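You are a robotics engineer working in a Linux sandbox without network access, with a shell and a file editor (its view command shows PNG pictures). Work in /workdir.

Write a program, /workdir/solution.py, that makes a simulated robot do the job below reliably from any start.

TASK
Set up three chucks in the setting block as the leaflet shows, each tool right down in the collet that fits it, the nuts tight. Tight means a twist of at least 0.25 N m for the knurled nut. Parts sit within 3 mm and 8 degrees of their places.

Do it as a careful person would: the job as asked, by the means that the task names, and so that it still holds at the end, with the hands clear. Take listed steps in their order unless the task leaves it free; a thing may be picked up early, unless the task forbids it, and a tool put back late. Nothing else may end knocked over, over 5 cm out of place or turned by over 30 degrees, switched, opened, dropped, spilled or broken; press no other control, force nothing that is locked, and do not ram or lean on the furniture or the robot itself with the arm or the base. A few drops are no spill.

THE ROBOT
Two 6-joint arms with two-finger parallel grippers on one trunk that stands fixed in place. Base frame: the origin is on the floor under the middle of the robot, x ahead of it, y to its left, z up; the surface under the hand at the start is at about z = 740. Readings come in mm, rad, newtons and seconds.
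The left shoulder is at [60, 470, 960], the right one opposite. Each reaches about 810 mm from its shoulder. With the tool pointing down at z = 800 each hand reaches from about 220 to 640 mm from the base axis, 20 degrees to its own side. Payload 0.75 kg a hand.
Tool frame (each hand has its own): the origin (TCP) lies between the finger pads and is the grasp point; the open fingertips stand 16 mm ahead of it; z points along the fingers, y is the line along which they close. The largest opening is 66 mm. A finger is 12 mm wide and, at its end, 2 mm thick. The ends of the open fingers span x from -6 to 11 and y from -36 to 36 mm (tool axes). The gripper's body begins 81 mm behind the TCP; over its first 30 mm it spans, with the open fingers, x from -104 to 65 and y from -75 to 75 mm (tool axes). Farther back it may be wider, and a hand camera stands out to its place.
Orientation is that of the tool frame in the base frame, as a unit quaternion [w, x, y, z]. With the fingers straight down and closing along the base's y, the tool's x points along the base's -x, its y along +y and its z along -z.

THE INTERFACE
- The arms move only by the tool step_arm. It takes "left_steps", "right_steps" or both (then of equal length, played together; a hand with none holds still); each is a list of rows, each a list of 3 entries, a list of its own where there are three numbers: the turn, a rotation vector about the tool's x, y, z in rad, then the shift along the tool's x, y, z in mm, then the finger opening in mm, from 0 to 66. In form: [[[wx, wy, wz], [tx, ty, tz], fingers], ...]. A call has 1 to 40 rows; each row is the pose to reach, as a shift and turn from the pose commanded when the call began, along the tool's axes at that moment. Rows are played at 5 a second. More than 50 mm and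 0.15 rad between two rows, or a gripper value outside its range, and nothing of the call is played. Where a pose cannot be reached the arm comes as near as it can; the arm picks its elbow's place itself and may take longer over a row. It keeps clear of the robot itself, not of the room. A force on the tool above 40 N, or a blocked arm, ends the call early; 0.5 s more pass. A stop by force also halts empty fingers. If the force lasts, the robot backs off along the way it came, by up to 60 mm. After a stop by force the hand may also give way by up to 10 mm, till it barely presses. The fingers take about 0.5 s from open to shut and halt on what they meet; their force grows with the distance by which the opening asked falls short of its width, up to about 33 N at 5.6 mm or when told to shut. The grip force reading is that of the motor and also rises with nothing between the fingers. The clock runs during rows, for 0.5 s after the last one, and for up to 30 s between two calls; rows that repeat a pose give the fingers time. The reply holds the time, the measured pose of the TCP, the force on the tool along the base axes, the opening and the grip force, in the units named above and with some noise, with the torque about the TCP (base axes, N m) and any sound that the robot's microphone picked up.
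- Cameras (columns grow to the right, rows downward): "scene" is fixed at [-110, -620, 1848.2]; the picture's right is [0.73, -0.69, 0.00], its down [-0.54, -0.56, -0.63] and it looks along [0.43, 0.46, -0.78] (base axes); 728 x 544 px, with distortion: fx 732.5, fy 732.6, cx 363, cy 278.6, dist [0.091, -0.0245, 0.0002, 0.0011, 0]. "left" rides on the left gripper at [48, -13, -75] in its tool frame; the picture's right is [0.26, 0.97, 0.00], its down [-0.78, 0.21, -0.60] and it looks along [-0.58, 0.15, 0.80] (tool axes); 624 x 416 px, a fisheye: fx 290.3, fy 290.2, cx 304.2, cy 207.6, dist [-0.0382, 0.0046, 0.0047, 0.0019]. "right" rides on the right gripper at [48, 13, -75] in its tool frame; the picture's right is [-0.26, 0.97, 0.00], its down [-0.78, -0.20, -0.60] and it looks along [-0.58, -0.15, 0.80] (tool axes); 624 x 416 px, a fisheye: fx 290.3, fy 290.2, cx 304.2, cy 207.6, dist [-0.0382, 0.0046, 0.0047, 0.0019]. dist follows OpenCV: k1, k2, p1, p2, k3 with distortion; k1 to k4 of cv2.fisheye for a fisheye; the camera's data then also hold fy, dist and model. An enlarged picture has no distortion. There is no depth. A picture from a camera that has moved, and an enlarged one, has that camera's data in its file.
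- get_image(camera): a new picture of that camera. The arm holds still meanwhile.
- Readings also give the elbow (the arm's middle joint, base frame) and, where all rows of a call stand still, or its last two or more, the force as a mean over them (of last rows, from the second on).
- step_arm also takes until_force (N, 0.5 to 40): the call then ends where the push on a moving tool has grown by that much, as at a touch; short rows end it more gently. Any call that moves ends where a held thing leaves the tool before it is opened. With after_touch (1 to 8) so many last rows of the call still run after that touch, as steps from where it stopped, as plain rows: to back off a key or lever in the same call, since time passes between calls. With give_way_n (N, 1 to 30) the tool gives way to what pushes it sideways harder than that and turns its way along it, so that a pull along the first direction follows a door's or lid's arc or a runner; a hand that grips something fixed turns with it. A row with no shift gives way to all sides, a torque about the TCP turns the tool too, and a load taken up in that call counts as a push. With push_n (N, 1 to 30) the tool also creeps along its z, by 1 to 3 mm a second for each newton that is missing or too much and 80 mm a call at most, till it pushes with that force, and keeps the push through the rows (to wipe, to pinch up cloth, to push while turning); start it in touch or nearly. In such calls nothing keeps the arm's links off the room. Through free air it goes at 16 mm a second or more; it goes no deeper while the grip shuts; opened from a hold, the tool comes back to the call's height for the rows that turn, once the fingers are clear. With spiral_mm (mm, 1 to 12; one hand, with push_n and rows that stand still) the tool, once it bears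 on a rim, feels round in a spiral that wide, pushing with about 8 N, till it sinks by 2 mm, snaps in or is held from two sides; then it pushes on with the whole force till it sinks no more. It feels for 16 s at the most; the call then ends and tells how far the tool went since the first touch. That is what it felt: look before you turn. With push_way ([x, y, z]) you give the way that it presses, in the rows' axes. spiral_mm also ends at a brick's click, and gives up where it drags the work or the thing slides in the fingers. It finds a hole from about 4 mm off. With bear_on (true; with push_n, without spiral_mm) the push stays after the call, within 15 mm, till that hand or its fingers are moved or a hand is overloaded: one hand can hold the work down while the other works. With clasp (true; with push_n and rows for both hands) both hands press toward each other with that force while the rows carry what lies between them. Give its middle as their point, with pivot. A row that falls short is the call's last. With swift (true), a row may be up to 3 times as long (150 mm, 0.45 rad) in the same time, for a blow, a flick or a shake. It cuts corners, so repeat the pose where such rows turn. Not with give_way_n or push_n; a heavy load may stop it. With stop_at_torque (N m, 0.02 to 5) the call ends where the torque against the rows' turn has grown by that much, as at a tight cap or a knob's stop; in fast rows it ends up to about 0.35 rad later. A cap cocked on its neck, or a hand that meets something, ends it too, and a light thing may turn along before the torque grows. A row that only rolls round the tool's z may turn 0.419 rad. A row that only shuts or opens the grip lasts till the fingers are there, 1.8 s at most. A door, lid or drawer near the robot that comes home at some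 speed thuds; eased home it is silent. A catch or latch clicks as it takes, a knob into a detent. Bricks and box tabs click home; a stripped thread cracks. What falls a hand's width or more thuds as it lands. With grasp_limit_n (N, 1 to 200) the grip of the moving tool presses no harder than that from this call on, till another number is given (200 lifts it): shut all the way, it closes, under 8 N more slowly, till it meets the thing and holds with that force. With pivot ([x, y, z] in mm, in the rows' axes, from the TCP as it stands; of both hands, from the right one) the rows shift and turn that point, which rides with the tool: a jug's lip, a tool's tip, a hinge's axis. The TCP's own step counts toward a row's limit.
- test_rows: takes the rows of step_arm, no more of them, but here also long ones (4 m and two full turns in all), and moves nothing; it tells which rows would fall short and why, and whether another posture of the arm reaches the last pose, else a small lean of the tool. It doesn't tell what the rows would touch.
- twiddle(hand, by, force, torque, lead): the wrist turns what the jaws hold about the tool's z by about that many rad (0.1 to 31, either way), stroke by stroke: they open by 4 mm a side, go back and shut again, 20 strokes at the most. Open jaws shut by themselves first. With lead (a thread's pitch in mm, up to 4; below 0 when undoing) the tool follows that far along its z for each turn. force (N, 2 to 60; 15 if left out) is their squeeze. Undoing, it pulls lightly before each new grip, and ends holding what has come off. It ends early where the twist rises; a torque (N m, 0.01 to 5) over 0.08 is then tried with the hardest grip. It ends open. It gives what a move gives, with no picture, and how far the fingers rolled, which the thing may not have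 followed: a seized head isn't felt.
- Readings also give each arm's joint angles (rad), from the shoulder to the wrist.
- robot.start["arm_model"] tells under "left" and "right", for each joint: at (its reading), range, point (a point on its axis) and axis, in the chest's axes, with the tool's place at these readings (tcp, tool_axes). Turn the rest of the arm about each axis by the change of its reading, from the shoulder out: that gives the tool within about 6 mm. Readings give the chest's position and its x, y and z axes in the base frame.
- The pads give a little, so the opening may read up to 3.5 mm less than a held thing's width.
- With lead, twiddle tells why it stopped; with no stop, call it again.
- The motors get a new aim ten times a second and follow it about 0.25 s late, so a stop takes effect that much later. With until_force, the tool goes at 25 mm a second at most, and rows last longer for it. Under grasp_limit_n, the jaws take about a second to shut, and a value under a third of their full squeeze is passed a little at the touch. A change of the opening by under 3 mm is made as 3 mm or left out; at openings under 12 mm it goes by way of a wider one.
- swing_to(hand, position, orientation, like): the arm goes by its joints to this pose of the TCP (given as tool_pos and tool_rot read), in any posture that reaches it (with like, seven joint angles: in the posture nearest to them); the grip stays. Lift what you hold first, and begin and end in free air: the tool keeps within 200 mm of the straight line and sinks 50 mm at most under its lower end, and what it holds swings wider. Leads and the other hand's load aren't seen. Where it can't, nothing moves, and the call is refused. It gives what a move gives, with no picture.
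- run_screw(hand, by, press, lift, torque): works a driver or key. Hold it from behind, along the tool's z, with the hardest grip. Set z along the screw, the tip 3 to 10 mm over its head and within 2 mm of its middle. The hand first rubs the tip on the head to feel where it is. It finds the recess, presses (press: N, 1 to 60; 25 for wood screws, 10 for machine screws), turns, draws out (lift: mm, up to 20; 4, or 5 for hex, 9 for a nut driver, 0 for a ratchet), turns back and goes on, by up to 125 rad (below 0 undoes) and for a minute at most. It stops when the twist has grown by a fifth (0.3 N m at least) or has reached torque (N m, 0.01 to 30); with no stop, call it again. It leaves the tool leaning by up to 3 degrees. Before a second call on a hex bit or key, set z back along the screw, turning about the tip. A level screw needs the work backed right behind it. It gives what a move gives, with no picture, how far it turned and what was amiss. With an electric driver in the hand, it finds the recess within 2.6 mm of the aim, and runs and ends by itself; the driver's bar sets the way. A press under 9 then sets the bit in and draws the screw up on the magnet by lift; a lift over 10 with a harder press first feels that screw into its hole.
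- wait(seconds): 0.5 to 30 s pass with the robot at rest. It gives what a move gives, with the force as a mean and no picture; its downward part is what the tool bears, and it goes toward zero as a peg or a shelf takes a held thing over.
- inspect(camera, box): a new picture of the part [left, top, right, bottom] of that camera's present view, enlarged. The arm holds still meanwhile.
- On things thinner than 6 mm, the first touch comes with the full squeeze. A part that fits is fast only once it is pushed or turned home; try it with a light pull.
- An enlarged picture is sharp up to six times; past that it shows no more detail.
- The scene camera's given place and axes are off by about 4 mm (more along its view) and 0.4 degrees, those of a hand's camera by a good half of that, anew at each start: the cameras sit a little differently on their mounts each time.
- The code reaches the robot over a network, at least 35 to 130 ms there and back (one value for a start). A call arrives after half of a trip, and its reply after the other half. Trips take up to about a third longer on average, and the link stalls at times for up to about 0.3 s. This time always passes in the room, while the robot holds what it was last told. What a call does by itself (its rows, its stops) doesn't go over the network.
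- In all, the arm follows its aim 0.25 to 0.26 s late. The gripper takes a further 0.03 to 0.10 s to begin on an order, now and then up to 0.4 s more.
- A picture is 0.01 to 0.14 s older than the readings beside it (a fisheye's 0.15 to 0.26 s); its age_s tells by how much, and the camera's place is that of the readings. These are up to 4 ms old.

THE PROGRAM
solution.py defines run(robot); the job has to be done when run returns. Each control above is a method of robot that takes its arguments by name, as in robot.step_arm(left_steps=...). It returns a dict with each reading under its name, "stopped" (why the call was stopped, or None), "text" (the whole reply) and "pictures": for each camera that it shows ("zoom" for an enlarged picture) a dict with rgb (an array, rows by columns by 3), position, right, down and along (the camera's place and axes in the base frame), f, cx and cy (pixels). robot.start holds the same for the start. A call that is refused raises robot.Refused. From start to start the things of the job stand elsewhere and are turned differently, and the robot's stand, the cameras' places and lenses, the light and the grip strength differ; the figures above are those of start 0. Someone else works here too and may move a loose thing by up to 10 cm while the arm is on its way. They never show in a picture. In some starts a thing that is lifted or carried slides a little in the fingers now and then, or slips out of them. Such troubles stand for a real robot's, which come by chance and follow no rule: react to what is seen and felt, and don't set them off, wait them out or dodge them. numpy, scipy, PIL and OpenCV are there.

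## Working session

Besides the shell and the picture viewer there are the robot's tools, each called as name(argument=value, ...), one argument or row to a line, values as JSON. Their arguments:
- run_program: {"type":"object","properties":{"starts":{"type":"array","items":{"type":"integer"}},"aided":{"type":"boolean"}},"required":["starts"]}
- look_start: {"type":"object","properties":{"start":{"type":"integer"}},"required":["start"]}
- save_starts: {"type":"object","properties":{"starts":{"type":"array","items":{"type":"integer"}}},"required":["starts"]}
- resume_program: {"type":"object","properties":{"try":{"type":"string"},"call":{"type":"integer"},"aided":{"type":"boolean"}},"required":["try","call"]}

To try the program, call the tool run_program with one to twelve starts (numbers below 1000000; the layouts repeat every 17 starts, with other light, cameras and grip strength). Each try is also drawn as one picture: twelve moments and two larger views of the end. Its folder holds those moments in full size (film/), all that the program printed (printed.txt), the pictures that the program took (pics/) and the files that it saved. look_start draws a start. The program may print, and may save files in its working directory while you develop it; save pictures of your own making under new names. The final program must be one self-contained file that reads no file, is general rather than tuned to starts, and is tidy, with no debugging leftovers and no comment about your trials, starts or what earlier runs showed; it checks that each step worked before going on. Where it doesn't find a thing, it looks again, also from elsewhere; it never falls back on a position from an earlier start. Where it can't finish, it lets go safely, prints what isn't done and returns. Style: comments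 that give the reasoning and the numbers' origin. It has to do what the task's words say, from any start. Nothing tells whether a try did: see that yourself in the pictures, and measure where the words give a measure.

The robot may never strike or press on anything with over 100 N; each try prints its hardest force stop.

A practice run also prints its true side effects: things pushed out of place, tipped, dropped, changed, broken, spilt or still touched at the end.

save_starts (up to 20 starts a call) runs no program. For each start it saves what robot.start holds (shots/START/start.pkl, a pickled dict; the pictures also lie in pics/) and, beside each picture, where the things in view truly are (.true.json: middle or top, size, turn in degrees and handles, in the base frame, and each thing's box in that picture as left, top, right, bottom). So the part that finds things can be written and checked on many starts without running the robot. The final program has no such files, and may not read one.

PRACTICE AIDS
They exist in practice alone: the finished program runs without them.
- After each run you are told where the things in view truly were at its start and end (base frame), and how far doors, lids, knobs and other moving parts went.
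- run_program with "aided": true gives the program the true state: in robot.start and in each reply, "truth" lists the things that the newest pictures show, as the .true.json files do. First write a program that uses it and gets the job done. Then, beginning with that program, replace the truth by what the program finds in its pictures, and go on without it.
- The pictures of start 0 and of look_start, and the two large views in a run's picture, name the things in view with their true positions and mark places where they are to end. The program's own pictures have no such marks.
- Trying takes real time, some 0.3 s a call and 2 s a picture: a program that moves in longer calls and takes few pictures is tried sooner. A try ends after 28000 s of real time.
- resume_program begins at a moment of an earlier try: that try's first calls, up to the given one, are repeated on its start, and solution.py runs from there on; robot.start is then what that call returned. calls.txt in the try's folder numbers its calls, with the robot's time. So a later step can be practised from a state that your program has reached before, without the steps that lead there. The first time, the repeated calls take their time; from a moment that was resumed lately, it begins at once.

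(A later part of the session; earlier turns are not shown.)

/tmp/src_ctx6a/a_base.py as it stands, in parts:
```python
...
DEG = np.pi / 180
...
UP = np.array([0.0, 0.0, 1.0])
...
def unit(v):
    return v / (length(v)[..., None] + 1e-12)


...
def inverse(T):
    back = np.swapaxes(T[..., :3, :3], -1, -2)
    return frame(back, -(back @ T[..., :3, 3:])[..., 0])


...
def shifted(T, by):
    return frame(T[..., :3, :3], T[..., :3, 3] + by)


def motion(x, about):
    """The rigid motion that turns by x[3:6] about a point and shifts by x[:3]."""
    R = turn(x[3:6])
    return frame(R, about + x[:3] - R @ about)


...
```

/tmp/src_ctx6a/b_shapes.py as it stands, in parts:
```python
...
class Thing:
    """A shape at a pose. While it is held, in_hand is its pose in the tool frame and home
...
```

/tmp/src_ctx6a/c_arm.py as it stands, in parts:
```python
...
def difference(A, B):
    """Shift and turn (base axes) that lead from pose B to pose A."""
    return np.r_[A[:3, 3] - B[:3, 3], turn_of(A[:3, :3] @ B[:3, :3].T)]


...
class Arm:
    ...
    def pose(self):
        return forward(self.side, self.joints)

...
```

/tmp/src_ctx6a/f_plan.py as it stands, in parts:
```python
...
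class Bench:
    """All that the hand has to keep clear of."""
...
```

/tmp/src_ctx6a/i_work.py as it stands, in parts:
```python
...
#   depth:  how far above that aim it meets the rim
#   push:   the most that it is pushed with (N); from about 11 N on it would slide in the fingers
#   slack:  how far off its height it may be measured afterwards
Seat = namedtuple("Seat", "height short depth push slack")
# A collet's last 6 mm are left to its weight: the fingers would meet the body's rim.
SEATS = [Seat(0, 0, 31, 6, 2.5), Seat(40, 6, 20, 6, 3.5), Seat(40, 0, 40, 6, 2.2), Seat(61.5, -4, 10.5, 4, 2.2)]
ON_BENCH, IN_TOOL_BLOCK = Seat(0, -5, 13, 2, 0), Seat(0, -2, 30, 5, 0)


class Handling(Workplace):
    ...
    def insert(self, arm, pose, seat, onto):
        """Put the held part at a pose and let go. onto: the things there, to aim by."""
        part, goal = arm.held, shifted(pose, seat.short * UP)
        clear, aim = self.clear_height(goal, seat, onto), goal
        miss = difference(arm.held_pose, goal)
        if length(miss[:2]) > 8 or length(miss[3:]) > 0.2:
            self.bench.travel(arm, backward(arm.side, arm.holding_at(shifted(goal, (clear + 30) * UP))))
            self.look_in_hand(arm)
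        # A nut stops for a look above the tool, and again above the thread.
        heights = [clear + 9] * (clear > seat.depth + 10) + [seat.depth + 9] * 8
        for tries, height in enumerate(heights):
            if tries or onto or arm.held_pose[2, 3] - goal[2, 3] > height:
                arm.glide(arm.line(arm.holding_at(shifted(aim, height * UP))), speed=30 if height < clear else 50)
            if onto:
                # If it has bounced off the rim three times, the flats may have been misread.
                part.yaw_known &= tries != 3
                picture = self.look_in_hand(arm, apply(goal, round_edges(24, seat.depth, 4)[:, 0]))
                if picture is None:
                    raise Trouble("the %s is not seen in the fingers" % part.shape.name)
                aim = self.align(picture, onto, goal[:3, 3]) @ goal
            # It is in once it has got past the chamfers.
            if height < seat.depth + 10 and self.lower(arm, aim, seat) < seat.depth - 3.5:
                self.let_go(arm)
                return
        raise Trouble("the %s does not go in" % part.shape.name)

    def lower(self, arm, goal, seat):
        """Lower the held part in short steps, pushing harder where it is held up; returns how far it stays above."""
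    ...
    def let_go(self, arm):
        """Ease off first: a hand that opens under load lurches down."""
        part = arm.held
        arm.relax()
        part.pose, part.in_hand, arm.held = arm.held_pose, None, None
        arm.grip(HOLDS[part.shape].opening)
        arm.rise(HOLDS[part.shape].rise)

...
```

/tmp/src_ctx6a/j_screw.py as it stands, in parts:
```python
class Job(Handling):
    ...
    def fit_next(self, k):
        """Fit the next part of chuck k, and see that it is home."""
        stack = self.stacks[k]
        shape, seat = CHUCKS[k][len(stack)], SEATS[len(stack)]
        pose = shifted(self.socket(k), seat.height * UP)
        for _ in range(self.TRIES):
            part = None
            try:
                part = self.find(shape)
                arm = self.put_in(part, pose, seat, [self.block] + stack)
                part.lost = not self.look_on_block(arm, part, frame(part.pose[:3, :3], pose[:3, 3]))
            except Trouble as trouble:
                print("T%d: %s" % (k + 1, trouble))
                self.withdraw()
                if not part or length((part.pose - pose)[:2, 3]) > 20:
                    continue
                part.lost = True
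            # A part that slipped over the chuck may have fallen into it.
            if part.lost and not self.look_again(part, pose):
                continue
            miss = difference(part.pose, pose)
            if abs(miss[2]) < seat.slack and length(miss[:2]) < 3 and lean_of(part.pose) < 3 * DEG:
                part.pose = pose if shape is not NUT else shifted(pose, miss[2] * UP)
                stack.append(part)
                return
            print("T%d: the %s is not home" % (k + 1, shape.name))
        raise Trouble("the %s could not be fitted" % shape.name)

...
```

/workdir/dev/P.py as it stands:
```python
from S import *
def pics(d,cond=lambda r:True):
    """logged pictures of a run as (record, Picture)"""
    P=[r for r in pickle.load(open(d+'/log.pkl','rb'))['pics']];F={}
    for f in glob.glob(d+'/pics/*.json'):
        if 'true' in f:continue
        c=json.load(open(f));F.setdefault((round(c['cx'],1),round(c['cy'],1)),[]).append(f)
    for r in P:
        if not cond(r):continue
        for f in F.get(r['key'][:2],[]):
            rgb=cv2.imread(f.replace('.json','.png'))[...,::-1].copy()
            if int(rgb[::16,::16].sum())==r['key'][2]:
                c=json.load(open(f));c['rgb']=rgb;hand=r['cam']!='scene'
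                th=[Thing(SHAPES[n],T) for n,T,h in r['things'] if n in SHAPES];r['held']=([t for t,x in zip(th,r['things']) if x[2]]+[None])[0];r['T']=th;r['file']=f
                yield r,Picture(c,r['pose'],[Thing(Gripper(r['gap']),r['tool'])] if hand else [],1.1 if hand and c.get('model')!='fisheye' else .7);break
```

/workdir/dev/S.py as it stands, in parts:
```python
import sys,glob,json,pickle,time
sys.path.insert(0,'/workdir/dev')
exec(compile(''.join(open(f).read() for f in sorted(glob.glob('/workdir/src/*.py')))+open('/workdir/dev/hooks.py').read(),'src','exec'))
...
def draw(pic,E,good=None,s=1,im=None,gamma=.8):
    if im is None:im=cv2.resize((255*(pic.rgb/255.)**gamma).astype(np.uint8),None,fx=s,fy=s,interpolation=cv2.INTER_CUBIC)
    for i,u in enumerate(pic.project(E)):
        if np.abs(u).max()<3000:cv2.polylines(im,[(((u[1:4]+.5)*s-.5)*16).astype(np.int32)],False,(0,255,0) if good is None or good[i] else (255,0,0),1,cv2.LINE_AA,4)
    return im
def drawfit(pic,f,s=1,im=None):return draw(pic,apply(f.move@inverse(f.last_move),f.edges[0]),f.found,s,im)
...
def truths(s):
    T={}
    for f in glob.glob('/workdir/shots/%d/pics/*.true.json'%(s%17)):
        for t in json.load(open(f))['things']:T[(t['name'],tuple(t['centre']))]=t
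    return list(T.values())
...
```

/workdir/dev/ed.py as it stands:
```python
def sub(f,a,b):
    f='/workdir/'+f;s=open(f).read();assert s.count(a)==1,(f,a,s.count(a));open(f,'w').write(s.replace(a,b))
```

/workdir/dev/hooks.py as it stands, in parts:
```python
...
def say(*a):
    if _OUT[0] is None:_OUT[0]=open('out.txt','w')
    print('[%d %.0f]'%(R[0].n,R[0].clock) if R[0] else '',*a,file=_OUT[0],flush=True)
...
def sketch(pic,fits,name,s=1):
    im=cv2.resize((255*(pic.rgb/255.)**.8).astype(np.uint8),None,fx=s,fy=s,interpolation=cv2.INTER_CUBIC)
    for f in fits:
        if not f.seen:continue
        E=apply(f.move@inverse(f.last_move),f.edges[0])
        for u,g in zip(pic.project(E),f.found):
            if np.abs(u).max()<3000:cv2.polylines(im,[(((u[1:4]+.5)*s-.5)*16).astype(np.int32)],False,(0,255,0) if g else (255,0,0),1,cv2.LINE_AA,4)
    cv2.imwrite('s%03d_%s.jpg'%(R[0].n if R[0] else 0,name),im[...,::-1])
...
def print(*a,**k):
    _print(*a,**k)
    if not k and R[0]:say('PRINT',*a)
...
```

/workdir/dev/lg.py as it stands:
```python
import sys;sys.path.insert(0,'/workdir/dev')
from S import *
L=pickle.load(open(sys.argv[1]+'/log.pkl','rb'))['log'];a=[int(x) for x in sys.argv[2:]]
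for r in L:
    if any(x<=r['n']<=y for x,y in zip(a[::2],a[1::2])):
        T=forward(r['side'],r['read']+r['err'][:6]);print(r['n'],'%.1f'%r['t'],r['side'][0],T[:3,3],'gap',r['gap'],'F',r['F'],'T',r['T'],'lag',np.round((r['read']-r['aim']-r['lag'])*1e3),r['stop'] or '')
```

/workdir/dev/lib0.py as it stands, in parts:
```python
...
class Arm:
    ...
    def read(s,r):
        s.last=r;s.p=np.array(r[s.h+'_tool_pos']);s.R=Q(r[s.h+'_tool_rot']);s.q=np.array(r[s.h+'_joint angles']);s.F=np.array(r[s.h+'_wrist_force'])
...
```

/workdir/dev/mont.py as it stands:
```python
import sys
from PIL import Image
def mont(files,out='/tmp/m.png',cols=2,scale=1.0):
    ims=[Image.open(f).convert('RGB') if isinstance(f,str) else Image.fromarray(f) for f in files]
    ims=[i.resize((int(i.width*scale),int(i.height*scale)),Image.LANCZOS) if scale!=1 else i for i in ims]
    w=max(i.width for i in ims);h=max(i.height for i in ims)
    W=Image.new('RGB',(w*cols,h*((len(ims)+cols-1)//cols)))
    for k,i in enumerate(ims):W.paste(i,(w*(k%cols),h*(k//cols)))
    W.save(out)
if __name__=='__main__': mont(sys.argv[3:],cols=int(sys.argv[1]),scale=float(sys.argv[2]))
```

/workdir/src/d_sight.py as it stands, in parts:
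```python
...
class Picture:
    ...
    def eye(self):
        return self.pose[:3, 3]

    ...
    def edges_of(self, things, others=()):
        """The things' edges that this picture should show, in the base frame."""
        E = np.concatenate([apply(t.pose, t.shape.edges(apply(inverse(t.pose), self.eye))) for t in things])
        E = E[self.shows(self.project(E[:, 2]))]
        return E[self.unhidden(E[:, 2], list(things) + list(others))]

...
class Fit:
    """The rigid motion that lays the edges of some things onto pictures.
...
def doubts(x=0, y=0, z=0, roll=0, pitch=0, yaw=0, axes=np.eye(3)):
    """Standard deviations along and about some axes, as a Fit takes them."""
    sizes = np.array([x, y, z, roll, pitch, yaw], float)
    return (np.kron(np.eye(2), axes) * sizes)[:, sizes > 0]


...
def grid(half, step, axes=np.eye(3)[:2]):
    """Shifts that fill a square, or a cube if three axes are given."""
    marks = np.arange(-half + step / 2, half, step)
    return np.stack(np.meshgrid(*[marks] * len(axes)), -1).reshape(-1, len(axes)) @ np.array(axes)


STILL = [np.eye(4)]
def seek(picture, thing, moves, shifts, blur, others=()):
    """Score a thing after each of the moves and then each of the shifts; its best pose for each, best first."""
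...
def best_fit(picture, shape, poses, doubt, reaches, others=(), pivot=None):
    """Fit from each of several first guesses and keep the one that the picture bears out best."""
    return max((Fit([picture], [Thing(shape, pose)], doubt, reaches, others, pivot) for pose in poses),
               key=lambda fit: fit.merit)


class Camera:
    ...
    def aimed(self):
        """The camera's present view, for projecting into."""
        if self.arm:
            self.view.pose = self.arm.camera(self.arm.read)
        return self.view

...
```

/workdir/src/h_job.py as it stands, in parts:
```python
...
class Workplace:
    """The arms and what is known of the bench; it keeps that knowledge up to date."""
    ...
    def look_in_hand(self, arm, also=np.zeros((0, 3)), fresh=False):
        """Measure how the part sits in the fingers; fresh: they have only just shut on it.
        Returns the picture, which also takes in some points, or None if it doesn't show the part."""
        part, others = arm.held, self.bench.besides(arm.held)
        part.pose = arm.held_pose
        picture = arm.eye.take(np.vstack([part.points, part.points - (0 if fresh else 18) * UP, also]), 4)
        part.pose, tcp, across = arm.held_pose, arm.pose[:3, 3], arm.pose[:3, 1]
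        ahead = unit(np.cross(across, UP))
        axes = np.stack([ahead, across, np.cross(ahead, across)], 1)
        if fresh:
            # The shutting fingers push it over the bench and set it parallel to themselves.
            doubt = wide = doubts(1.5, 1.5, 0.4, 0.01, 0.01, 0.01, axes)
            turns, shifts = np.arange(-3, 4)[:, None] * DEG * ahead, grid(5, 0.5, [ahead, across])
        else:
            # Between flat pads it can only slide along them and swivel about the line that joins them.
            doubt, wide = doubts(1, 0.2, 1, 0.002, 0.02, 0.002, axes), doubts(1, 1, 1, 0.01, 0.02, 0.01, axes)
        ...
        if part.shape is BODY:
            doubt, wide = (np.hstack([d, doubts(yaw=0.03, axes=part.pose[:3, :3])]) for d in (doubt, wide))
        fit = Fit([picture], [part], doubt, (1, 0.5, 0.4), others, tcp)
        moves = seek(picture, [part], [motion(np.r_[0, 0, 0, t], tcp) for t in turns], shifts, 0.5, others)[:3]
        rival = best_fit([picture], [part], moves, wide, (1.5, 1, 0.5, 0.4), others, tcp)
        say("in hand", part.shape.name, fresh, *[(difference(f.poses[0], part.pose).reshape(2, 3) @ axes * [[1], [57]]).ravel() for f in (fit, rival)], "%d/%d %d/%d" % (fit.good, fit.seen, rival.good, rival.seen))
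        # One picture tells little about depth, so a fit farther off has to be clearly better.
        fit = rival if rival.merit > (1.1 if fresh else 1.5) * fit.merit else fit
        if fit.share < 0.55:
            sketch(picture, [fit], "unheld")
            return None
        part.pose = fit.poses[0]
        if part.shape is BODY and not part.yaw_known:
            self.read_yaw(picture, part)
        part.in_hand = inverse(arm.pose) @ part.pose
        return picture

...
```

```bash
cd /workdir; cat > /tmp/e2.py <<'EOF'
import sys;sys.path.insert(0,'/workdir/dev')
from ed import sub
s=open('/workdir/src/h_job.py').read()
a=s.index("        ahead = unit(np.cross(across, UP))");b=s.index("        if fit.share < 0.55:\n            sketch(picture, [fit], \"unheld\")")
s=s[:a]+'''        ahead = unit(np.cross(across, part.pose[:3, 2]))
        along = np.cross(ahead, across)
        axes = np.stack([ahead, across, along], 1)

        def turns(axis, most, step):
            return [motion(np.r_[0, 0, 0, a * DEG * axis], tcp) for a in range(-most, most + 1, step)]

        if fresh:
            # The shutting fingers push it over the bench and set it parallel to themselves.
            doubt = doubts(1.5, 1.5, 0.4, 0.01, 0.01, 0.01)
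            rivals = [(1.1, doubt, turns(ahead, 6, 2), grid(5, 0.5))]
        else:
            # Between flat pads it can only slide along them and swivel about the line that joins them.
            doubt, shifts = doubts(1, 0.2, 1, 0.002, 0.02, 0.002, axes), grid(40, 1.0, [ahead, along])
            shifts = shifts[(np.abs(shifts @ ahead) < 8) & (shifts[:, 2] < 12)]
            rivals = [(1.1, doubt, STILL, np.arange(-40, 12, 0.5)[:, None] * along),
                      (1.5, doubts(1, 1, 1, 0.01, 0.02, 0.01, axes), turns(across, 32, 2), shifts)]
        fit = Fit([picture], [part], doubt, (1, 0.5, 0.4), others, tcp)
        say("in hand", part.shape.name, fresh, (difference(fit.poses[0], part.pose).reshape(2, 3) @ axes * [[1], [57]]).ravel(), "%d/%d" % (fit.good, fit.seen))
        for margin, doubt, moves, shifts in rivals:
            poses = seek(picture, part, moves, shifts, 0.5, others)[:3]
            rival = best_fit(picture, part.shape, poses, doubt, (1.5, 1, 0.5, 0.4), others, tcp)
            say("   rival", (difference(rival.poses[0], part.pose).reshape(2, 3) @ axes * [[1], [57]]).ravel(), "%d/%d" % (rival.good, rival.seen), "TAKEN" * (rival.merit > margin * fit.merit))
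            # One picture tells little about depth, so the farther a fit strays, the better it has to be.
            fit = rival if rival.merit > margin * fit.merit else fit
'''+s[b:]
open('/workdir/src/h_job.py','w').write(s)
sub('src/i_work.py','''#   push:   the most that it is pushed with (N); from about 11 N on it would slide in the fingers
#   slack:  how far off its height it may be measured afterwards
Seat = namedtuple("Seat", "height short depth push slack")
# A collet's last 6 mm are left to its weight: the fingers would meet the body's rim.
SEATS = [Seat(0, 0, 31, 6, 2.5), Seat(40, 6, 20, 6, 3.5), Seat(40, 0, 40, 6, 2.2), Seat(61.5, -4, 10.5, 4, 2.2)]
ON_BENCH, IN_TOOL_BLOCK = Seat(0, -5, 13, 2, 0), Seat(0, -2, 30, 5, 0)
''','''#   safe:   within this of the aim it is so far in that it can't topple
#   push:   the most that it is pushed with (N); from about 11 N on it would slide in the fingers
#   slack:  how far above its height it may be measured afterwards
Seat = namedtuple("Seat", "height short depth safe push slack")
# A collet's last 6 mm are left to its weight: the fingers would meet the body's rim.
SEATS = [Seat(0, 0, 31, 22, 6, 2.5), Seat(40, 6, 20, 13, 6, 3.5), Seat(40, 0, 40, 24, 6, 2.2),
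         Seat(61.5, -4, 10.5, 7, 4, 2.2)]
ON_BENCH, IN_TOOL_BLOCK = Seat(0, -5, 13, 9.5, 2, 0), Seat(0, -2, 30, 20, 5, 0)
''')
sub('src/i_work.py',"[clear + 9] * (clear > seat.depth + 10) + [seat.depth + 9] * 8","([clear + 9] if clear > seat.depth + 10 else []) + [seat.depth + 9] * 8")
sub('src/i_work.py','''            # It is in once it has got past the chamfers.
            if height < seat.depth + 10 and self.lower(arm, aim, seat) < seat.depth - 3.5:
                self.let_go(arm)
                return
''','''            if height > seat.depth + 10:
                continue
            left = self.lower(arm, aim, seat)
            if left < seat.safe:
                self.let_go(arm)
                return
            if onto and 2 < abs(seat.depth - left) < 12:
                # It stands on the rim, which tells what the picture could not: how far off it is.
                sight = arm.held_pose[:3, 3] - arm.eye.aimed().eye
                part.in_hand = inverse(arm.pose) @ shifted(arm.held_pose, sight * (seat.depth - left) / sight[2])
''')
sub('src/j_screw.py',"if abs(miss[2]) < seat.slack and","if -5 < miss[2] < seat.slack and")
EOF
python3 /tmp/e2.py; cat > /tmp/t26.py <<'EOF'
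import sys;sys.path.insert(0,'dev')
from P import *
import S
class Eye:
    def take(s,*a):return s.p
class A:
    held_pose=property(lambda s:s.pose@s.held.in_hand)
ims=[]
for d in sys.argv[2:]:
  ih=None
  for r,p in pics(d,lambda r:r['cam']!='scene' and r['n']>52):
    h=r['held']
    if h is None:ih=None;continue
    if sys.argv[1] not in h.shape.name:continue
    W=Workplace.__new__(Workplace);W.bench=Bench(r['T']);fresh=ih is None
    a=A();a.eye=Eye();a.eye.p=p;a.pose=r['tool'];a.held=h;h.in_hand=inverse(a.pose)@h.pose if fresh else ih;h.yaw_known=True;msg=[]
    S.say=lambda *x:msg.append(x);S.sketch=lambda *x:0;t=time.time()
    ok=W.look_in_hand(a,fresh=fresh);m=msg[0];ih=h.in_hand
    f=lambda x:' '.join('%4.1f'%v for v in x)
    print(d[-9:],r['n'],h.shape.name[:7],'F' if fresh else ' ',f(m[3]),m[4],*['| %s %s %s'%(f(x[1]),x[2],x[3]) for x in msg[1:]],'' if ok else 'NONE','%.1fs'%(time.time()-t))
EOF
python3 /tmp/t26.py reamer runs/031_start21 runs/031_start32 runs/031_start33;python3 /tmp/t26.py 'test bar' runs/031_start21 runs/031_start32 runs/031_start33
```

```text
1_start21 336 reamer F  0.1 -0.1  0.0 -0.1  0.0 -0.0 8/21 |  4.7 -1.0  0.0 -0.0 -0.0 19.9 17/20 TAKEN  0.1s
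1_start21 338 reamer   -0.6 -0.0 -0.0 -0.0  0.5  0.1 27/39 |  0.1 -0.1  1.4 -0.1 -0.1 49.6 27/37  |  1.4 -0.6 -0.2 -0.9 -1.8 29.9 36/40 TAKEN  0.3s
1_start21 342 reamer   -0.1  0.2 -0.3  0.0  0.1 -0.1 34/40 | -0.0  0.2 -0.5  0.1  0.5 39.5 36/39 TAKEN |  1.6 -0.0 -3.5  0.5  2.1 19.9 37/40   0.3s
1_start21 344 reamer   -0.1  0.0 -0.1  0.0  0.2 -0.1 36/39 |  0.1  0.0 -0.3  0.1  0.4 29.8 37/39  |  1.8 -0.2 -3.3  0.7  2.0 29.8 38/40   0.3s
1_start21 371 reamer F  0.4 -0.9 -0.0 -0.1 -0.0 -0.1 15/21 |  2.6 -1.1 -0.0  0.1  0.0 49.7 13/20   0.1s
1_start21 373 reamer    1.2  0.0  0.0  0.0 -0.6  0.2 28/41 |  0.5  0.1 -8.3  0.0 -0.4  0.6 38/42 TAKEN |  1.8  0.1 -10.3  0.6  0.3 40.5 40/44   0.3s
1_start32 297 reamer F -0.4  0.5 -0.0  0.0  0.0  0.0 10/20 | -1.2  1.0 -0.0 -0.2  0.0 49.7 18/19 TAKEN  0.1s
1_start32 299 reamer   -0.2 -0.1  0.1 -0.0  0.3  0.2 34/38 |  0.1 -0.1  0.2 -0.0  0.1 10.0 37/39 TAKEN |  0.6 -0.4 -0.6 -0.4  0.2 39.8 37/39   0.3s
1_start32 302 reamer    0.2 -0.1 -0.3 -0.0 -0.2 -0.1 35/39 |  0.4 -0.1 -0.6 -0.1  0.0 49.5 38/39 TAKEN |  0.8 -0.3 -1.3 -0.2  0.2 29.9 38/39   0.3s
1_start32 304 reamer    0.1 -0.0 -0.2 -0.0  0.1  0.1 35/39 |  0.2 -0.0 -0.4  0.0  0.4 30.0 37/39 TAKEN |  0.8 -0.2 -1.5 -0.2 -0.0  9.9 38/39   0.3s
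1_start33 312 reamer F  0.0  0.0  0.0 -0.0  0.0 -0.0 10/21 |  2.8 -0.2  0.0 -0.1  0.0  9.9 19/20 TAKEN  0.1s
1_start33 314 reamer    0.2  0.0 -0.2  0.0 -0.0  0.0 38/39 |  0.2  0.0 -0.2 -0.0  0.2 29.8 38/39  |  0.5 -0.0 -0.6  0.0  0.3 39.8 39/39   0.3s
1_start33 318 reamer   -0.1  0.1 -0.1  0.0  0.2 -0.2 37/39 |  0.3  0.0 -0.8 -0.0 -0.1 20.1 39/40  |  1.0 -0.1 -2.1  0.2  0.7 49.7 38/39   0.3s
1_start33 320 reamer   -0.1  0.0 -0.1  0.0  0.2 -0.1 38/39 |  0.3 -0.0 -0.8 -0.1 -0.0 29.8 36/39  |  0.6 -0.1 -1.3  0.1  0.2 29.8 36/39   0.3s
1_start21 401 test ba F  0.6  0.2  0.0 -0.0 -0.0  0.0 12/19 | -5.5  0.5  0.1 -1.9 -0.0 -0.0 17/28 TAKEN  0.1s
1_start21 403 test ba   -0.2 -0.0 -0.0 -0.0  0.0  0.0 16/47 | -0.0  0.0  8.4 -0.0  0.1 -0.0 16/40 TAKEN |  4.3  0.0  0.5  0.4 -4.3  0.0 36/48 TAKEN  0.2s
1_start21 406 test ba   -0.2  0.0 -0.0  0.0  0.0 -0.0 36/48 | -0.1 -0.0 -0.3  0.0 -0.0  0.0 38/48 TAKEN |  0.5 -0.2 -1.9  0.5  1.6  0.0 37/48   0.2s
1_start21 408 test ba   -0.3  0.1  0.0  0.0  0.2 -0.0 37/48 | -0.2  0.1  0.0  0.0  0.2 -0.0 37/48  |  0.2 -0.1 -1.3  0.4  1.6  0.0 37/48   0.2s
1_start32 336 test ba F  0.4 -0.6 -0.0  0.0 -0.0  0.0 15/17 |  0.7 -0.7 -0.1  0.0  0.0 -0.0 15/15 TAKEN  0.1s
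1_start32 338 test ba    0.3  0.0 -0.0  0.0 -0.2  0.0 23/36 |  0.0  0.0 -0.9  0.0 -0.0 -0.0 23/36  |  4.0  0.1 -7.4  0.0 -5.4 -0.0 37/40 TAKEN  0.2s
1_start32 341 test ba   -0.1  0.0  0.4  0.0  0.1  0.0 30/39 | -0.1 -0.0  0.4  0.0  0.1  0.0 31/39  | -2.5  0.1  5.0  0.3  4.0 -0.0 33/33   0.2s
1_start32 343 test ba   -0.2  0.0  0.2  0.0  0.0 -0.0 30/39 | -0.9  0.1  4.5  0.0  0.5 -0.0 29/34  | -3.2  0.3 -3.0  0.3  4.0 -0.0 36/40   0.2s
1_start32 401 test ba F -0.0  0.2 -0.1  0.0  0.0  0.0 7/38 |  0.2 -1.0 -0.8  0.1 -0.1  0.0 34/34 TAKEN  0.1s
1_start32 403 test ba   -0.4 -0.0 -0.1  0.0  0.1 -0.0 34/34 | -0.3 -0.0 -0.2  0.0 -0.1 -0.0 33/33  |  0.4 -0.1 -1.1 -0.1 -1.6 -0.0 32/32   0.2s
1_start32 407 test ba   -0.4 -0.0 -0.2  0.0  0.1 -0.0 35/37 | -0.3 -0.0 -1.0  0.0 -0.0 -0.0 34/36  | -0.4  0.1 -0.3  0.2  0.3 -0.0 36/37   0.2s
1_start32 409 test ba   -0.2  0.1 -0.2  0.0 -0.0  0.0 37/40 | -0.1  0.1 -0.4  0.0 -0.2  0.0 37/39  |  0.7  0.0 -1.2  0.0 -1.8 -0.0 39/39   0.2s
1_start33 348 test ba F  0.4  0.0  0.0  0.0 -0.0  0.0 14/17 | -4.4  1.4 -0.0  0.1 -0.0  0.0 19/25 TAKEN  0.1s
1_start33 350 test ba    0.8  0.0 -0.1  0.0 -0.6 -0.0 22/45 | -0.3  0.1 -16.6  0.0  0.3 -0.0 19/50  |  3.8 -0.7  0.3 -0.6 -3.8 -0.0 32/45 TAKEN  0.2s
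1_start33 352 test ba   -0.2 -0.0 -0.1 -0.0  0.3  0.0 32/45 | -0.2 -0.0 -0.1 -0.0  0.3  0.0 32/45  |  0.1 -0.3 -1.1  0.2  1.9  0.0 34/42   0.2s
1_start33 354 test ba   -0.3  0.0 -0.0 -0.0  0.3 -0.0 32/45 | -0.3  0.0 -0.0 -0.0  0.3 -0.0 32/45  |  0.2 -0.3 -1.0  0.1  1.9  0.0 34/42   0.2s
```

```bash
cd /workdir; cat > /tmp/t27.py <<'EOF'
import sys;sys.path.insert(0,'dev')
from P import *
import S
ims=[]
for d,ns in (('runs/031_start21',(397,399,401,403)),('runs/031_start32',(332,334,336,338)),('runs/031_start33',(344,346,348,350))):
  for r,p in pics(d,lambda r:r['cam']!='scene' and ns[0]-1<=r['n']<=ns[-1]):
    t=[t for t in r['T'] if t.shape.name=='test bar'][0]
    E=p.edges_of([t],[x for x in r['T'] if x is not t])
    im=draw(p,E,None,1);cv2.putText(im,'%s %d'%(d[-2:],r['n']),(10,30),0,1,(255,255,0),2);ims.append(im)
print(len(ims));mont(ims,cols=4,scale=.75)
EOF
python3 /tmp/t27.py
```

```text
12
```

View /tmp/m.png

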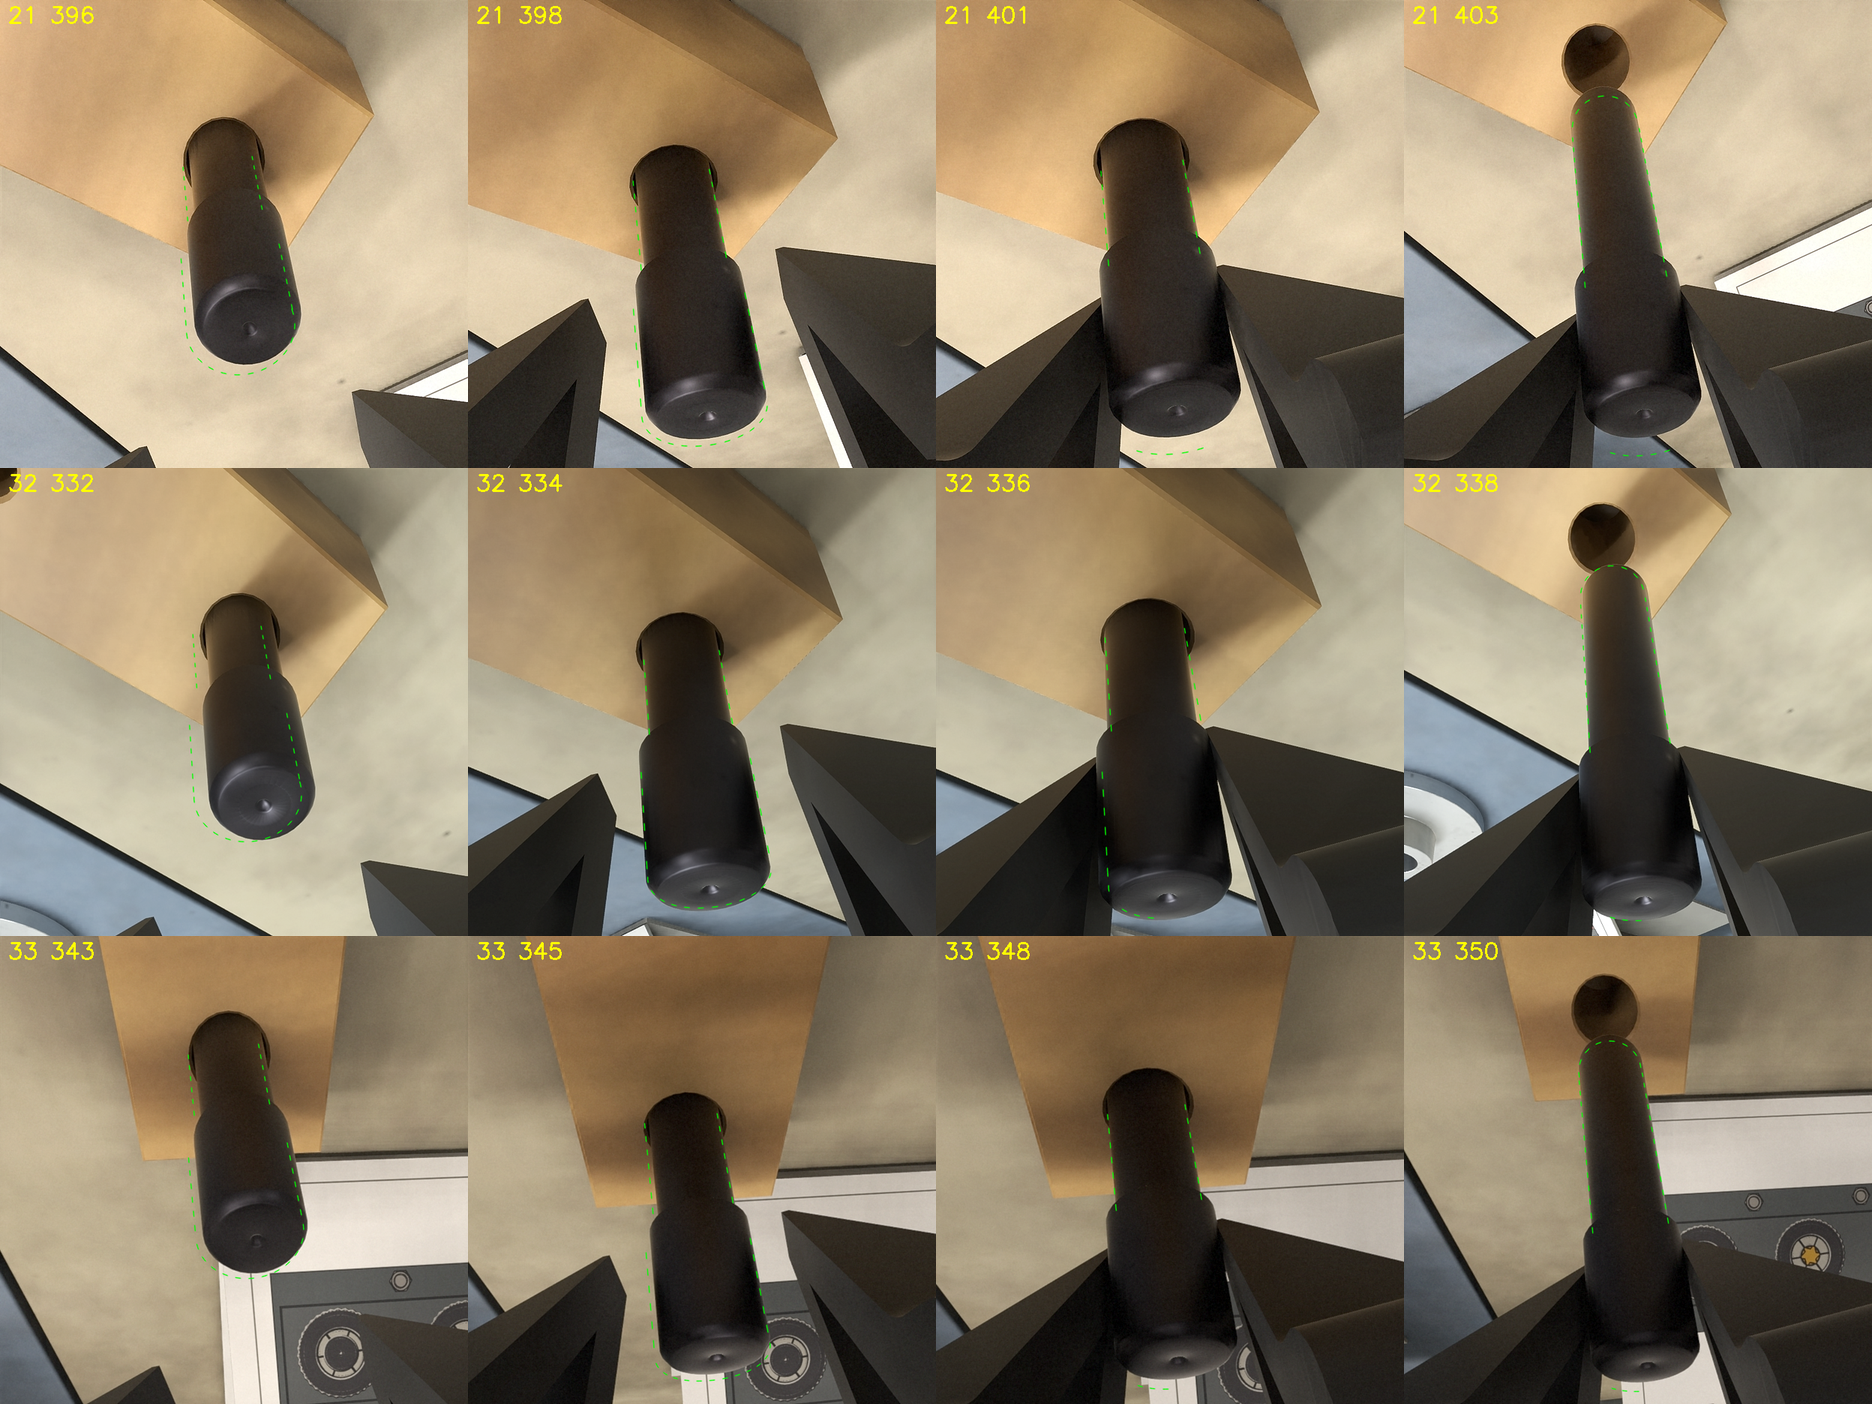

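```bash
cd /workdir; for s in 21 32 33; do grep -n "" runs/031_start$s/out.txt | grep -A14 "grasp test bar" | grep -v lower | head -12 | cut -d: -f2-; done; python3 dev/lg.py runs/031_start21 395 403;python3 dev/lg.py runs/031_start33 343 350
```

```text
[393 568] grasp test bar [ 503.68 -198.87  788.  ] right cost 0.2 tilt 25
[396 574] locate test bar [-1.87  2.15  0.2 ] 25 37
[398 576] locate test bar [ 2.62 -0.66  0.82] 27 38
[399 577]   reach [-0.26 -0.88 -0.53]
[400 578] gap 19.2 22.0
[401 578] in hand test bar True [ 0.64  0.23  0.   -0.   -0.05  0.  ] [ 1.82  0.66 -0.01  1.03  0.03 -0.  ] 12/19 12/19
[403 580] in hand test bar False [-0.03 -0.05 -0.19 -0.02  0.03  0.  ] [ 0.21 -0.12 -3.98 -0.04  0.19 -0.  ] 27/38 39/39
[403 580] turn cost 0.00044075325363397575
[406 584] in hand test bar False [-0.28  0.05  0.04  0.01  0.13 -0.  ] [-0.21  0.02 -0.13 -0.04  0.37 -0.  ] 39/39 39/39
[408 586] in hand test bar False [-0.16  0.01 -0.05 -0.    0.17  0.  ] [-0.08 -0.02 -0.22  0.01  0.38 -0.  ] 39/39 38/39
[408 586] align [ 0.29 -0.5  -0.01 -0.02  0.01  0.04] 119 160
[329 448] grasp test bar [ 529.42 -356.82  788.  ] right cost 0.2 tilt 25
[332 453] locate test bar [ 2.35  1.77 -0.87] 35 35
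[334 455] locate test bar [ 0.03 -0.24  0.4 ] 35 36
[335 456] gap 19.0 32.9
[336 456] in hand test bar True [ 0.42 -0.62 -0.01  0.05 -0.05  0.  ] [ 0.51 -0.71 -0.06  0.02  0.   -0.  ] 15/17 15/15
[338 458] in hand test bar False [ 0.42  0.04  0.    0.02 -0.28  0.  ] [ 4.11  0.13 -7.38  0.   -5.46 -0.  ] 25/36 36/40
[338 458] turn cost 0.006804314487172333
[341 462] in hand test bar False [-0.09  0.    0.34  0.01  0.08  0.  ] [-2.46  0.15  5.02  0.34  3.98 -0.01] 30/39 33/33
[343 464] in hand test bar False [-0.08  0.02  0.14  0.01 -0.   -0.  ] [-3.21  0.32 -3.03  0.3   3.95 -0.01] 32/40 36/40
[343 464] align [ 0.38  0.11  0.04  0.    0.   -0.01] 108 161
--
[374 504] grasp test bar [249.35 311.47 749.44] left cost 8.2 tilt 75
[340 498] grasp test bar [ 676.91 -323.24  788.  ] right cost 0.3 tilt 30
[343 503] locate test bar [-1.47  0.4   0.21] 24 36
[345 505] locate test bar [ 3.64  1.05 -0.23] 28 38
[346 507]   reach [-0.17 -0.31  1.31]
[347 508] gap 19.0 33.2
[348 508] in hand test bar True [ 0.37  0.03  0.    0.04 -0.05  0.  ] [-4.33  0.17 -0.03 -0.96 -0.03  0.  ] 14/17 15/24
[350 510] in hand test bar False [ 0.45  0.09 -0.12  0.03 -0.3   0.  ] [ 0.04  0.32 -2.14  0.37  0.24 -0.  ] 28/37 34/37
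[350 510] turn cost 0.010144188885110943
[352 513] in hand test bar False [ 0.17 -0.01 -0.08  0.01 -0.25  0.  ] [ 0.19  0.09 -3.35  0.21  0.05 -0.  ] 29/37 35/38
[354 515] in hand test bar False [ 0.03 -0.01  0.    0.01 -0.13  0.  ] [-0.91  0.15 -2.23  0.32  1.84 -0.01] 29/37 37/37
[354 515] align [-0.01 -0.36 -0.1   0.01 -0.01  0.02] 80 142
395 573.5 r [ 503.72 -199.54  869.92] gap 35.9 F [ 2.8  2.2 -0.6] T [0.02 0.03 0.  ] lag [-0. -1. -3.  5.  9. -3.] 
397 575.7 r [ 501.39 -197.29  820.19] gap 35.9 F [-0.3 -0.2  0.6] T [-0.03  0.05  0.05] lag [ 1. -1.  5. -1. -3.  3.] 
399 577.0 r [ 505.22 -196.73  822.23] gap 35.9 F [-3.8 -2.1  0.7] T [ 0.02 -0.05  0.04] lag [ 1. -0. -2.  0. -1. -1.] 
400 578.2 r [ 505.64 -196.79  822.13] gap 19.2 F [-3.2 -2.3  1.6] T [0.   0.04 0.01] lag [ 0.  1. -4.  2.  2. -3.] 
402 580.2 r [ 507.54 -196.81  873.7 ] gap 19.2 F [-1.3 -0.2 -2.5] T [ 0.   -0.02  0.02] lag [ -3.  -5.  -3.   3.  -2. -10.] 
344 505.4 r [ 675.94 -322.9   819.96] gap 35.7 F [0.7 0.6 1.6] T [ 0.    0.06 -0.03] lag [ 0.  3. -2. -4. -1. -1.] 
346 506.8 r [ 679.41 -321.42  819.39] gap 35.7 F [-4.2 -1.6  0.4] T [-0.05  0.06 -0.02] lag [ 0.  4. -4.  1.  2.  1.] 
347 508.0 r [ 679.61 -321.26  819.48] gap 19.0 F [-3.1 -1.6  0.1] T [-0.04  0.09  0.  ] lag [ 1.  4. -5. -5.  2.  7.] 
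349 510.1 r [ 680.24 -321.79  867.5 ] gap 19.0 F [ 1.6 -0.3 -3.9] T [ 0.04 -0.06  0.05] lag [ 2.  3. -6. -8.  3. 10.] 
```

```bash
cd /workdir; python3 - <<'EOF'
import sys;sys.path.insert(0,'dev')
from S import *
for s in (21,32,33,2,6):
    for t in truths(s):
        if any(k in t['name'] for k in('test bar','reamer','edge f','tool bl')):print(s,{k:v for k,v in t.items() if k not in('box',)})
EOF
cat dev/bundle.py
```

```text
21 {'name': 'edge finder', 'centre': [453.0, -229.0, 790.0], 'size': [13.0, 13.0, 88.0], 'yaw': -60.0, 'tilt': 0, 'foot_top_z': [746.0, 834.0]}
21 {'name': 'reamer', 'centre': [405.0, -256.0, 794.0], 'size': [14.0, 14.0, 96.0], 'yaw': -60.0, 'tilt': 0, 'foot_top_z': [746.0, 842.0]}
21 {'name': 'test bar', 'centre': [501.0, -201.0, 788.0], 'size': [20.0, 20.0, 84.0], 'yaw': -60.0, 'tilt': 0, 'foot_top_z': [746.0, 830.0]}
21 {'name': 'tool block', 'centre': [453.0, -229.0, 757.0], 'size': [48.0, 160.0, 34.0], 'yaw': -60.0, 'tilt': 0, 'foot_top_z': [740.0, 774.0]}
32 {'name': 'edge finder', 'centre': [477.0, -366.0, 790.0], 'size': [13.0, 13.0, 88.0], 'yaw': -79.0, 'tilt': 0, 'foot_top_z': [746.0, 834.0]}
32 {'name': 'reamer', 'centre': [423.0, -376.0, 794.0], 'size': [14.0, 14.0, 96.0], 'yaw': -79.0, 'tilt': 0, 'foot_top_z': [746.0, 842.0]}
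32 {'name': 'test bar', 'centre': [531.0, -356.0, 788.0], 'size': [20.0, 20.0, 84.0], 'yaw': -79.0, 'tilt': 0, 'foot_top_z': [746.0, 830.0]}
33 {'name': 'edge finder', 'centre': [626.0, -323.0, 790.0], 'size': [13.0, 13.0, 88.0], 'yaw': -89.0, 'tilt': 0, 'foot_top_z': [746.0, 834.0]}
33 {'name': 'reamer', 'centre': [571.0, -324.0, 794.0], 'size': [14.0, 14.0, 96.0], 'yaw': -89.0, 'tilt': 0, 'foot_top_z': [746.0, 842.0]}
33 {'name': 'test bar', 'centre': [681.0, -323.0, 788.0], 'size': [20.0, 20.0, 84.0], 'yaw': -89.0, 'tilt': 0, 'foot_top_z': [746.0, 830.0]}
2 {'name': 'edge finder', 'centre': [543.0, -201.0, 790.0], 'size': [13.0, 13.0, 88.0], 'yaw': -70.0, 'tilt': 0, 'foot_top_z': [746.0, 834.0]}
2 {'name': 'reamer', 'centre': [492.0, -220.0, 794.0], 'size': [14.0, 14.0, 96.0], 'yaw': -70.0, 'tilt': 0, 'foot_top_z': [746.0, 842.0]}
2 {'name': 'test bar', 'centre': [595.0, -182.0, 788.0], 'size': [20.0, 20.0, 84.0], 'yaw': -70.0, 'tilt': 0, 'foot_top_z': [746.0, 830.0]}
6 {'name': 'edge finder', 'centre': [532.0, -220.0, 790.0], 'size': [13.0, 13.0, 88.0], 'yaw': -92.0, 'tilt': 0, 'foot_top_z': [746.0, 834.0]}
6 {'name': 'reamer', 'centre': [477.0, -218.0, 794.0], 'size': [14.0, 14.0, 96.0], 'yaw': -92.0, 'tilt': 0, 'foot_top_z': [746.0, 842.0]}
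6 {'name': 'test bar', 'centre': [587.0, -222.0, 788.0], 'size': [20.0, 20.0, 84.0], 'yaw': -92.0, 'tilt': 0, 'foot_top_z': [746.0, 830.0]}
# refine lathe primitives over logged hand pictures
import sys;sys.path.insert(0,'/workdir/dev')
from P import *
def prims(shape):
    P=[('ring',r,z,r,z) for r,z in shape.rings]+[('flank',*f) for f in shape.flanks]+[('dome',r,z,r,z) for r,z,s in shape.domes]
    if shape is BODY:P+=[('ring',12,.6,12,.6),('flank',12,2,12,30)]
    return P
def label(shape,L):
    P=prims(shape);m=L[:,2];r=np.hypot(m[:,0],m[:,1]);z=m[:,2];vert=np.abs(unit(L[:,-1]-L[:,0])[:,2])>.8
    D=[]
    for k,(kind,r0,z0,r1,z1) in enumerate(P):
        if kind=='flank':d=np.hypot(r-np.interp(z,[z0,z1],[r0,r1]),z-z.clip(z0,z1))+50*~vert
        elif kind=='ring':d=np.hypot(r-r0,z-z0)+50*vert
        else:s=[x[2] for x in shape.domes if x[:2]==(r0,z0)][0];d=np.abs(np.hypot(r-r0,z-z0)-abs(s))+.01
        D.append(d)
    return np.argmin(D,0)
def collect(shape,dirs,far=170,cond=lambda r:True):
    V=[]
    for d in dirs:
        for r,p in pics(d,lambda r:r['cam']!='scene' and r['things'] and cond(r)):
            if p.fisheye:continue
            for t in r['T']:
                if t.shape is shape and length(t.middle-p.eye)<far and p.shows(p.project(t.middle)):
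                    oth=[x for x in r['T'] if x is not t]
                    mv=seek(p,[t],[np.eye(4)],grid(5,.7),.5,oth)
                    f=best_fit([p],[t],mv+[np.eye(4)],doubts(2,2,3,.02,.02,.02),(2,1.5,1,.5,.4),oth)
                    if f.share>.6 and f.good>25:t.pose=f.poses[0];V.append((p,t,oth,r))
    return V
def bundle(shape,V,fixed,reach=.5,tilt=.02):
    P=prims(shape);n=2*len(P);H=np.zeros((n,n));g=np.zeros(n);cnt=np.zeros(len(P));rows=[]
    for p,t,oth,r in V:
        E=p.edges_of([t],oth);sc=p.scale(t.middle);nrm,off,rise=p.match(E,max(2,reach*sc))
        pm=(p.slopes(E[:,2])*nrm[:,None]).sum(-1);J=np.c_[pm,np.cross(E[:,2]-t.middle,pm)]
        L=apply(inverse(t.pose),E);k=label(shape,L);rad=unit(L[:,2]*[1,1,0])@t.pose[:3,:3].T
        S=np.zeros((len(E),n));i=np.arange(len(E));S[i,2*k]=(pm*rad).sum(1);S[i,2*k+1]=(pm@t.pose[:3,2])*np.array([P[j][0]!='flank' for j in k])
        rows.append((J,S,off,rise,k,sc))
    x=np.zeros(n);ys=[np.zeros(6) for _ in V]
    for it in range(8):
        H=np.eye(n)/1.**2;g=np.zeros(n);keep=[];cnt[:]=0;res=[[] for _ in P]
        for j in fixed:H[j,j]+=1e6
        for (J,S,off,rise,k,sc),y in zip(rows,ys):
            e=off-J@y-S@x;wd=max(.7,2.5*.7**it);w=np.minimum(rise/.05,1)**2/(1+(e/wd)**2)**2/wd**2/4
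            A=(J.T*w)@J+np.diag(1/np.array([5,5,5,tilt,tilt,.05])**2);Ai=np.linalg.inv(A);B=(J.T*w)@S;b=(J.T*w)@off
            H+=(S.T*w)@S-B.T@Ai@B;g+=(S.T*w)@off-B.T@Ai@b;keep.append((Ai,B,b))
            for j,ee,rr in zip(k,e,rise):res[j].append((ee/sc,rr))
        x=np.linalg.solve(H,g);ys=[Ai@(b-B@x) for Ai,B,b in keep]
    sd=np.sqrt(np.diag(np.linalg.inv(H)))
    for j,q in enumerate(P):
        a=np.array(res[j]).reshape(-1,2)
        print(j,q,'dr %.2f(%.2f) dz %.2f(%.2f)'%(x[2*j],sd[2*j],x[2*j+1],sd[2*j+1]),'n',len(a),'ok %.2f'%(np.mean((np.abs(a[:,0])<.15)&(a[:,1]>.025)) if len(a) else 0))
    print('pose changes',np.mean(ys,0)[:3],len(V));return x,ys
```

```bash
cd /workdir; cat > /tmp/t28.py <<'EOF'
import sys;sys.path.insert(0,'dev')
from P import *
import S
ims=[]
for d,ns in (('runs/031_start21',(396,398)),('runs/031_start33',(343,345))):
  for r,p in pics(d,lambda r:r['cam']!='scene' and r['n'] in ns):
    t=[t for t in r['T'] if t.shape.name=='test bar'][0];oth=[x for x in r['T'] if x is not t]
    ps=seek(p,t,STILL,grid(6,.7),.5,oth);print((ps[0]-t.pose)[:3,3])
    for dx in (-4,-3,-2,-1,0,1,2,3):
      f=Fit([p],[Thing(t.shape,shifted(ps[0],dx*unit((t.middle-p.eye)*[1,1,0])))],doubts(2,2,2,.006,.006),(1.5,1,.7,.5,.4),oth);print(r['n'],dx,(f.poses[0]-t.pose)[:3,3],f.good,f.seen)
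      if dx in(0,-3):ims.append(drawfit(p,f))
print(len(ims));mont(ims,cols=4,scale=.75)
EOF
python3 /tmp/t28.py
```

```text
[-1.45  2.05  0.  ]
396 -4 [-4.82  3.04  0.27] 17 37
396 -3 [-4.21  2.83  0.05] 18 37
396 -2 [-2.22  2.29  0.6 ] 25 37
396 -1 [-2.    2.2   0.34] 25 37
396 0 [ 0.24  1.62 -2.2 ] 34 35
396 1 [ 0.45  1.56 -2.41] 34 35
396 2 [0.86 1.4  0.1 ] 23 37
396 3 [0.95 1.36 0.12] 23 37
[ 4.15 -1.45  0.  ]
398 -4 [ 2.36 -0.54 -0.04] 23 38
398 -3 [ 2.48 -0.6   0.1 ] 24 38
398 -2 [ 2.63 -0.67  0.82] 27 38
398 -1 [ 2.76 -0.72  0.77] 27 38
398 0 [ 2.89 -0.77  0.73] 27 38
398 1 [ 3.08 -0.85  0.67] 27 38
398 2 [ 5.12 -1.96 -0.39] 17 38
398 3 [ 6.54 -2.84 -0.68] 15 36
[-1.45  0.65  0.  ]
343 -4 [-4.39 -0.16  0.45] 15 36
343 -3 [-3.7   0.03  0.1 ] 17 36
343 -2 [-2.22  0.31  0.89] 24 36
343 -1 [-1.95  0.32  0.66] 24 36
343 0 [-1.65  0.36  0.39] 24 36
343 1 [-1.1   0.5  -0.13] 23 36
343 2 [ 1.74  1.4  -0.74] 24 34
343 3 [ 2.06  1.43 -0.23] 25 36
[3.45 0.65 0.  ]
345 -4 [-0.57  0.1  -0.84] 21 36
345 -3 [ 2.93  0.96 -0.44] 29 38
345 -2 [ 3.32  1.   -0.04] 30 38
345 -1 [ 3.55  1.04 -0.16] 28 38
345 0 [ 3.69  1.06 -0.25] 30 38
345 1 [ 3.89  1.08 -0.26] 28 38
345 2 [ 4.05  1.11 -0.34] 28 38
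345 3 [ 4.26  1.13 -0.42] 28 38
8
```

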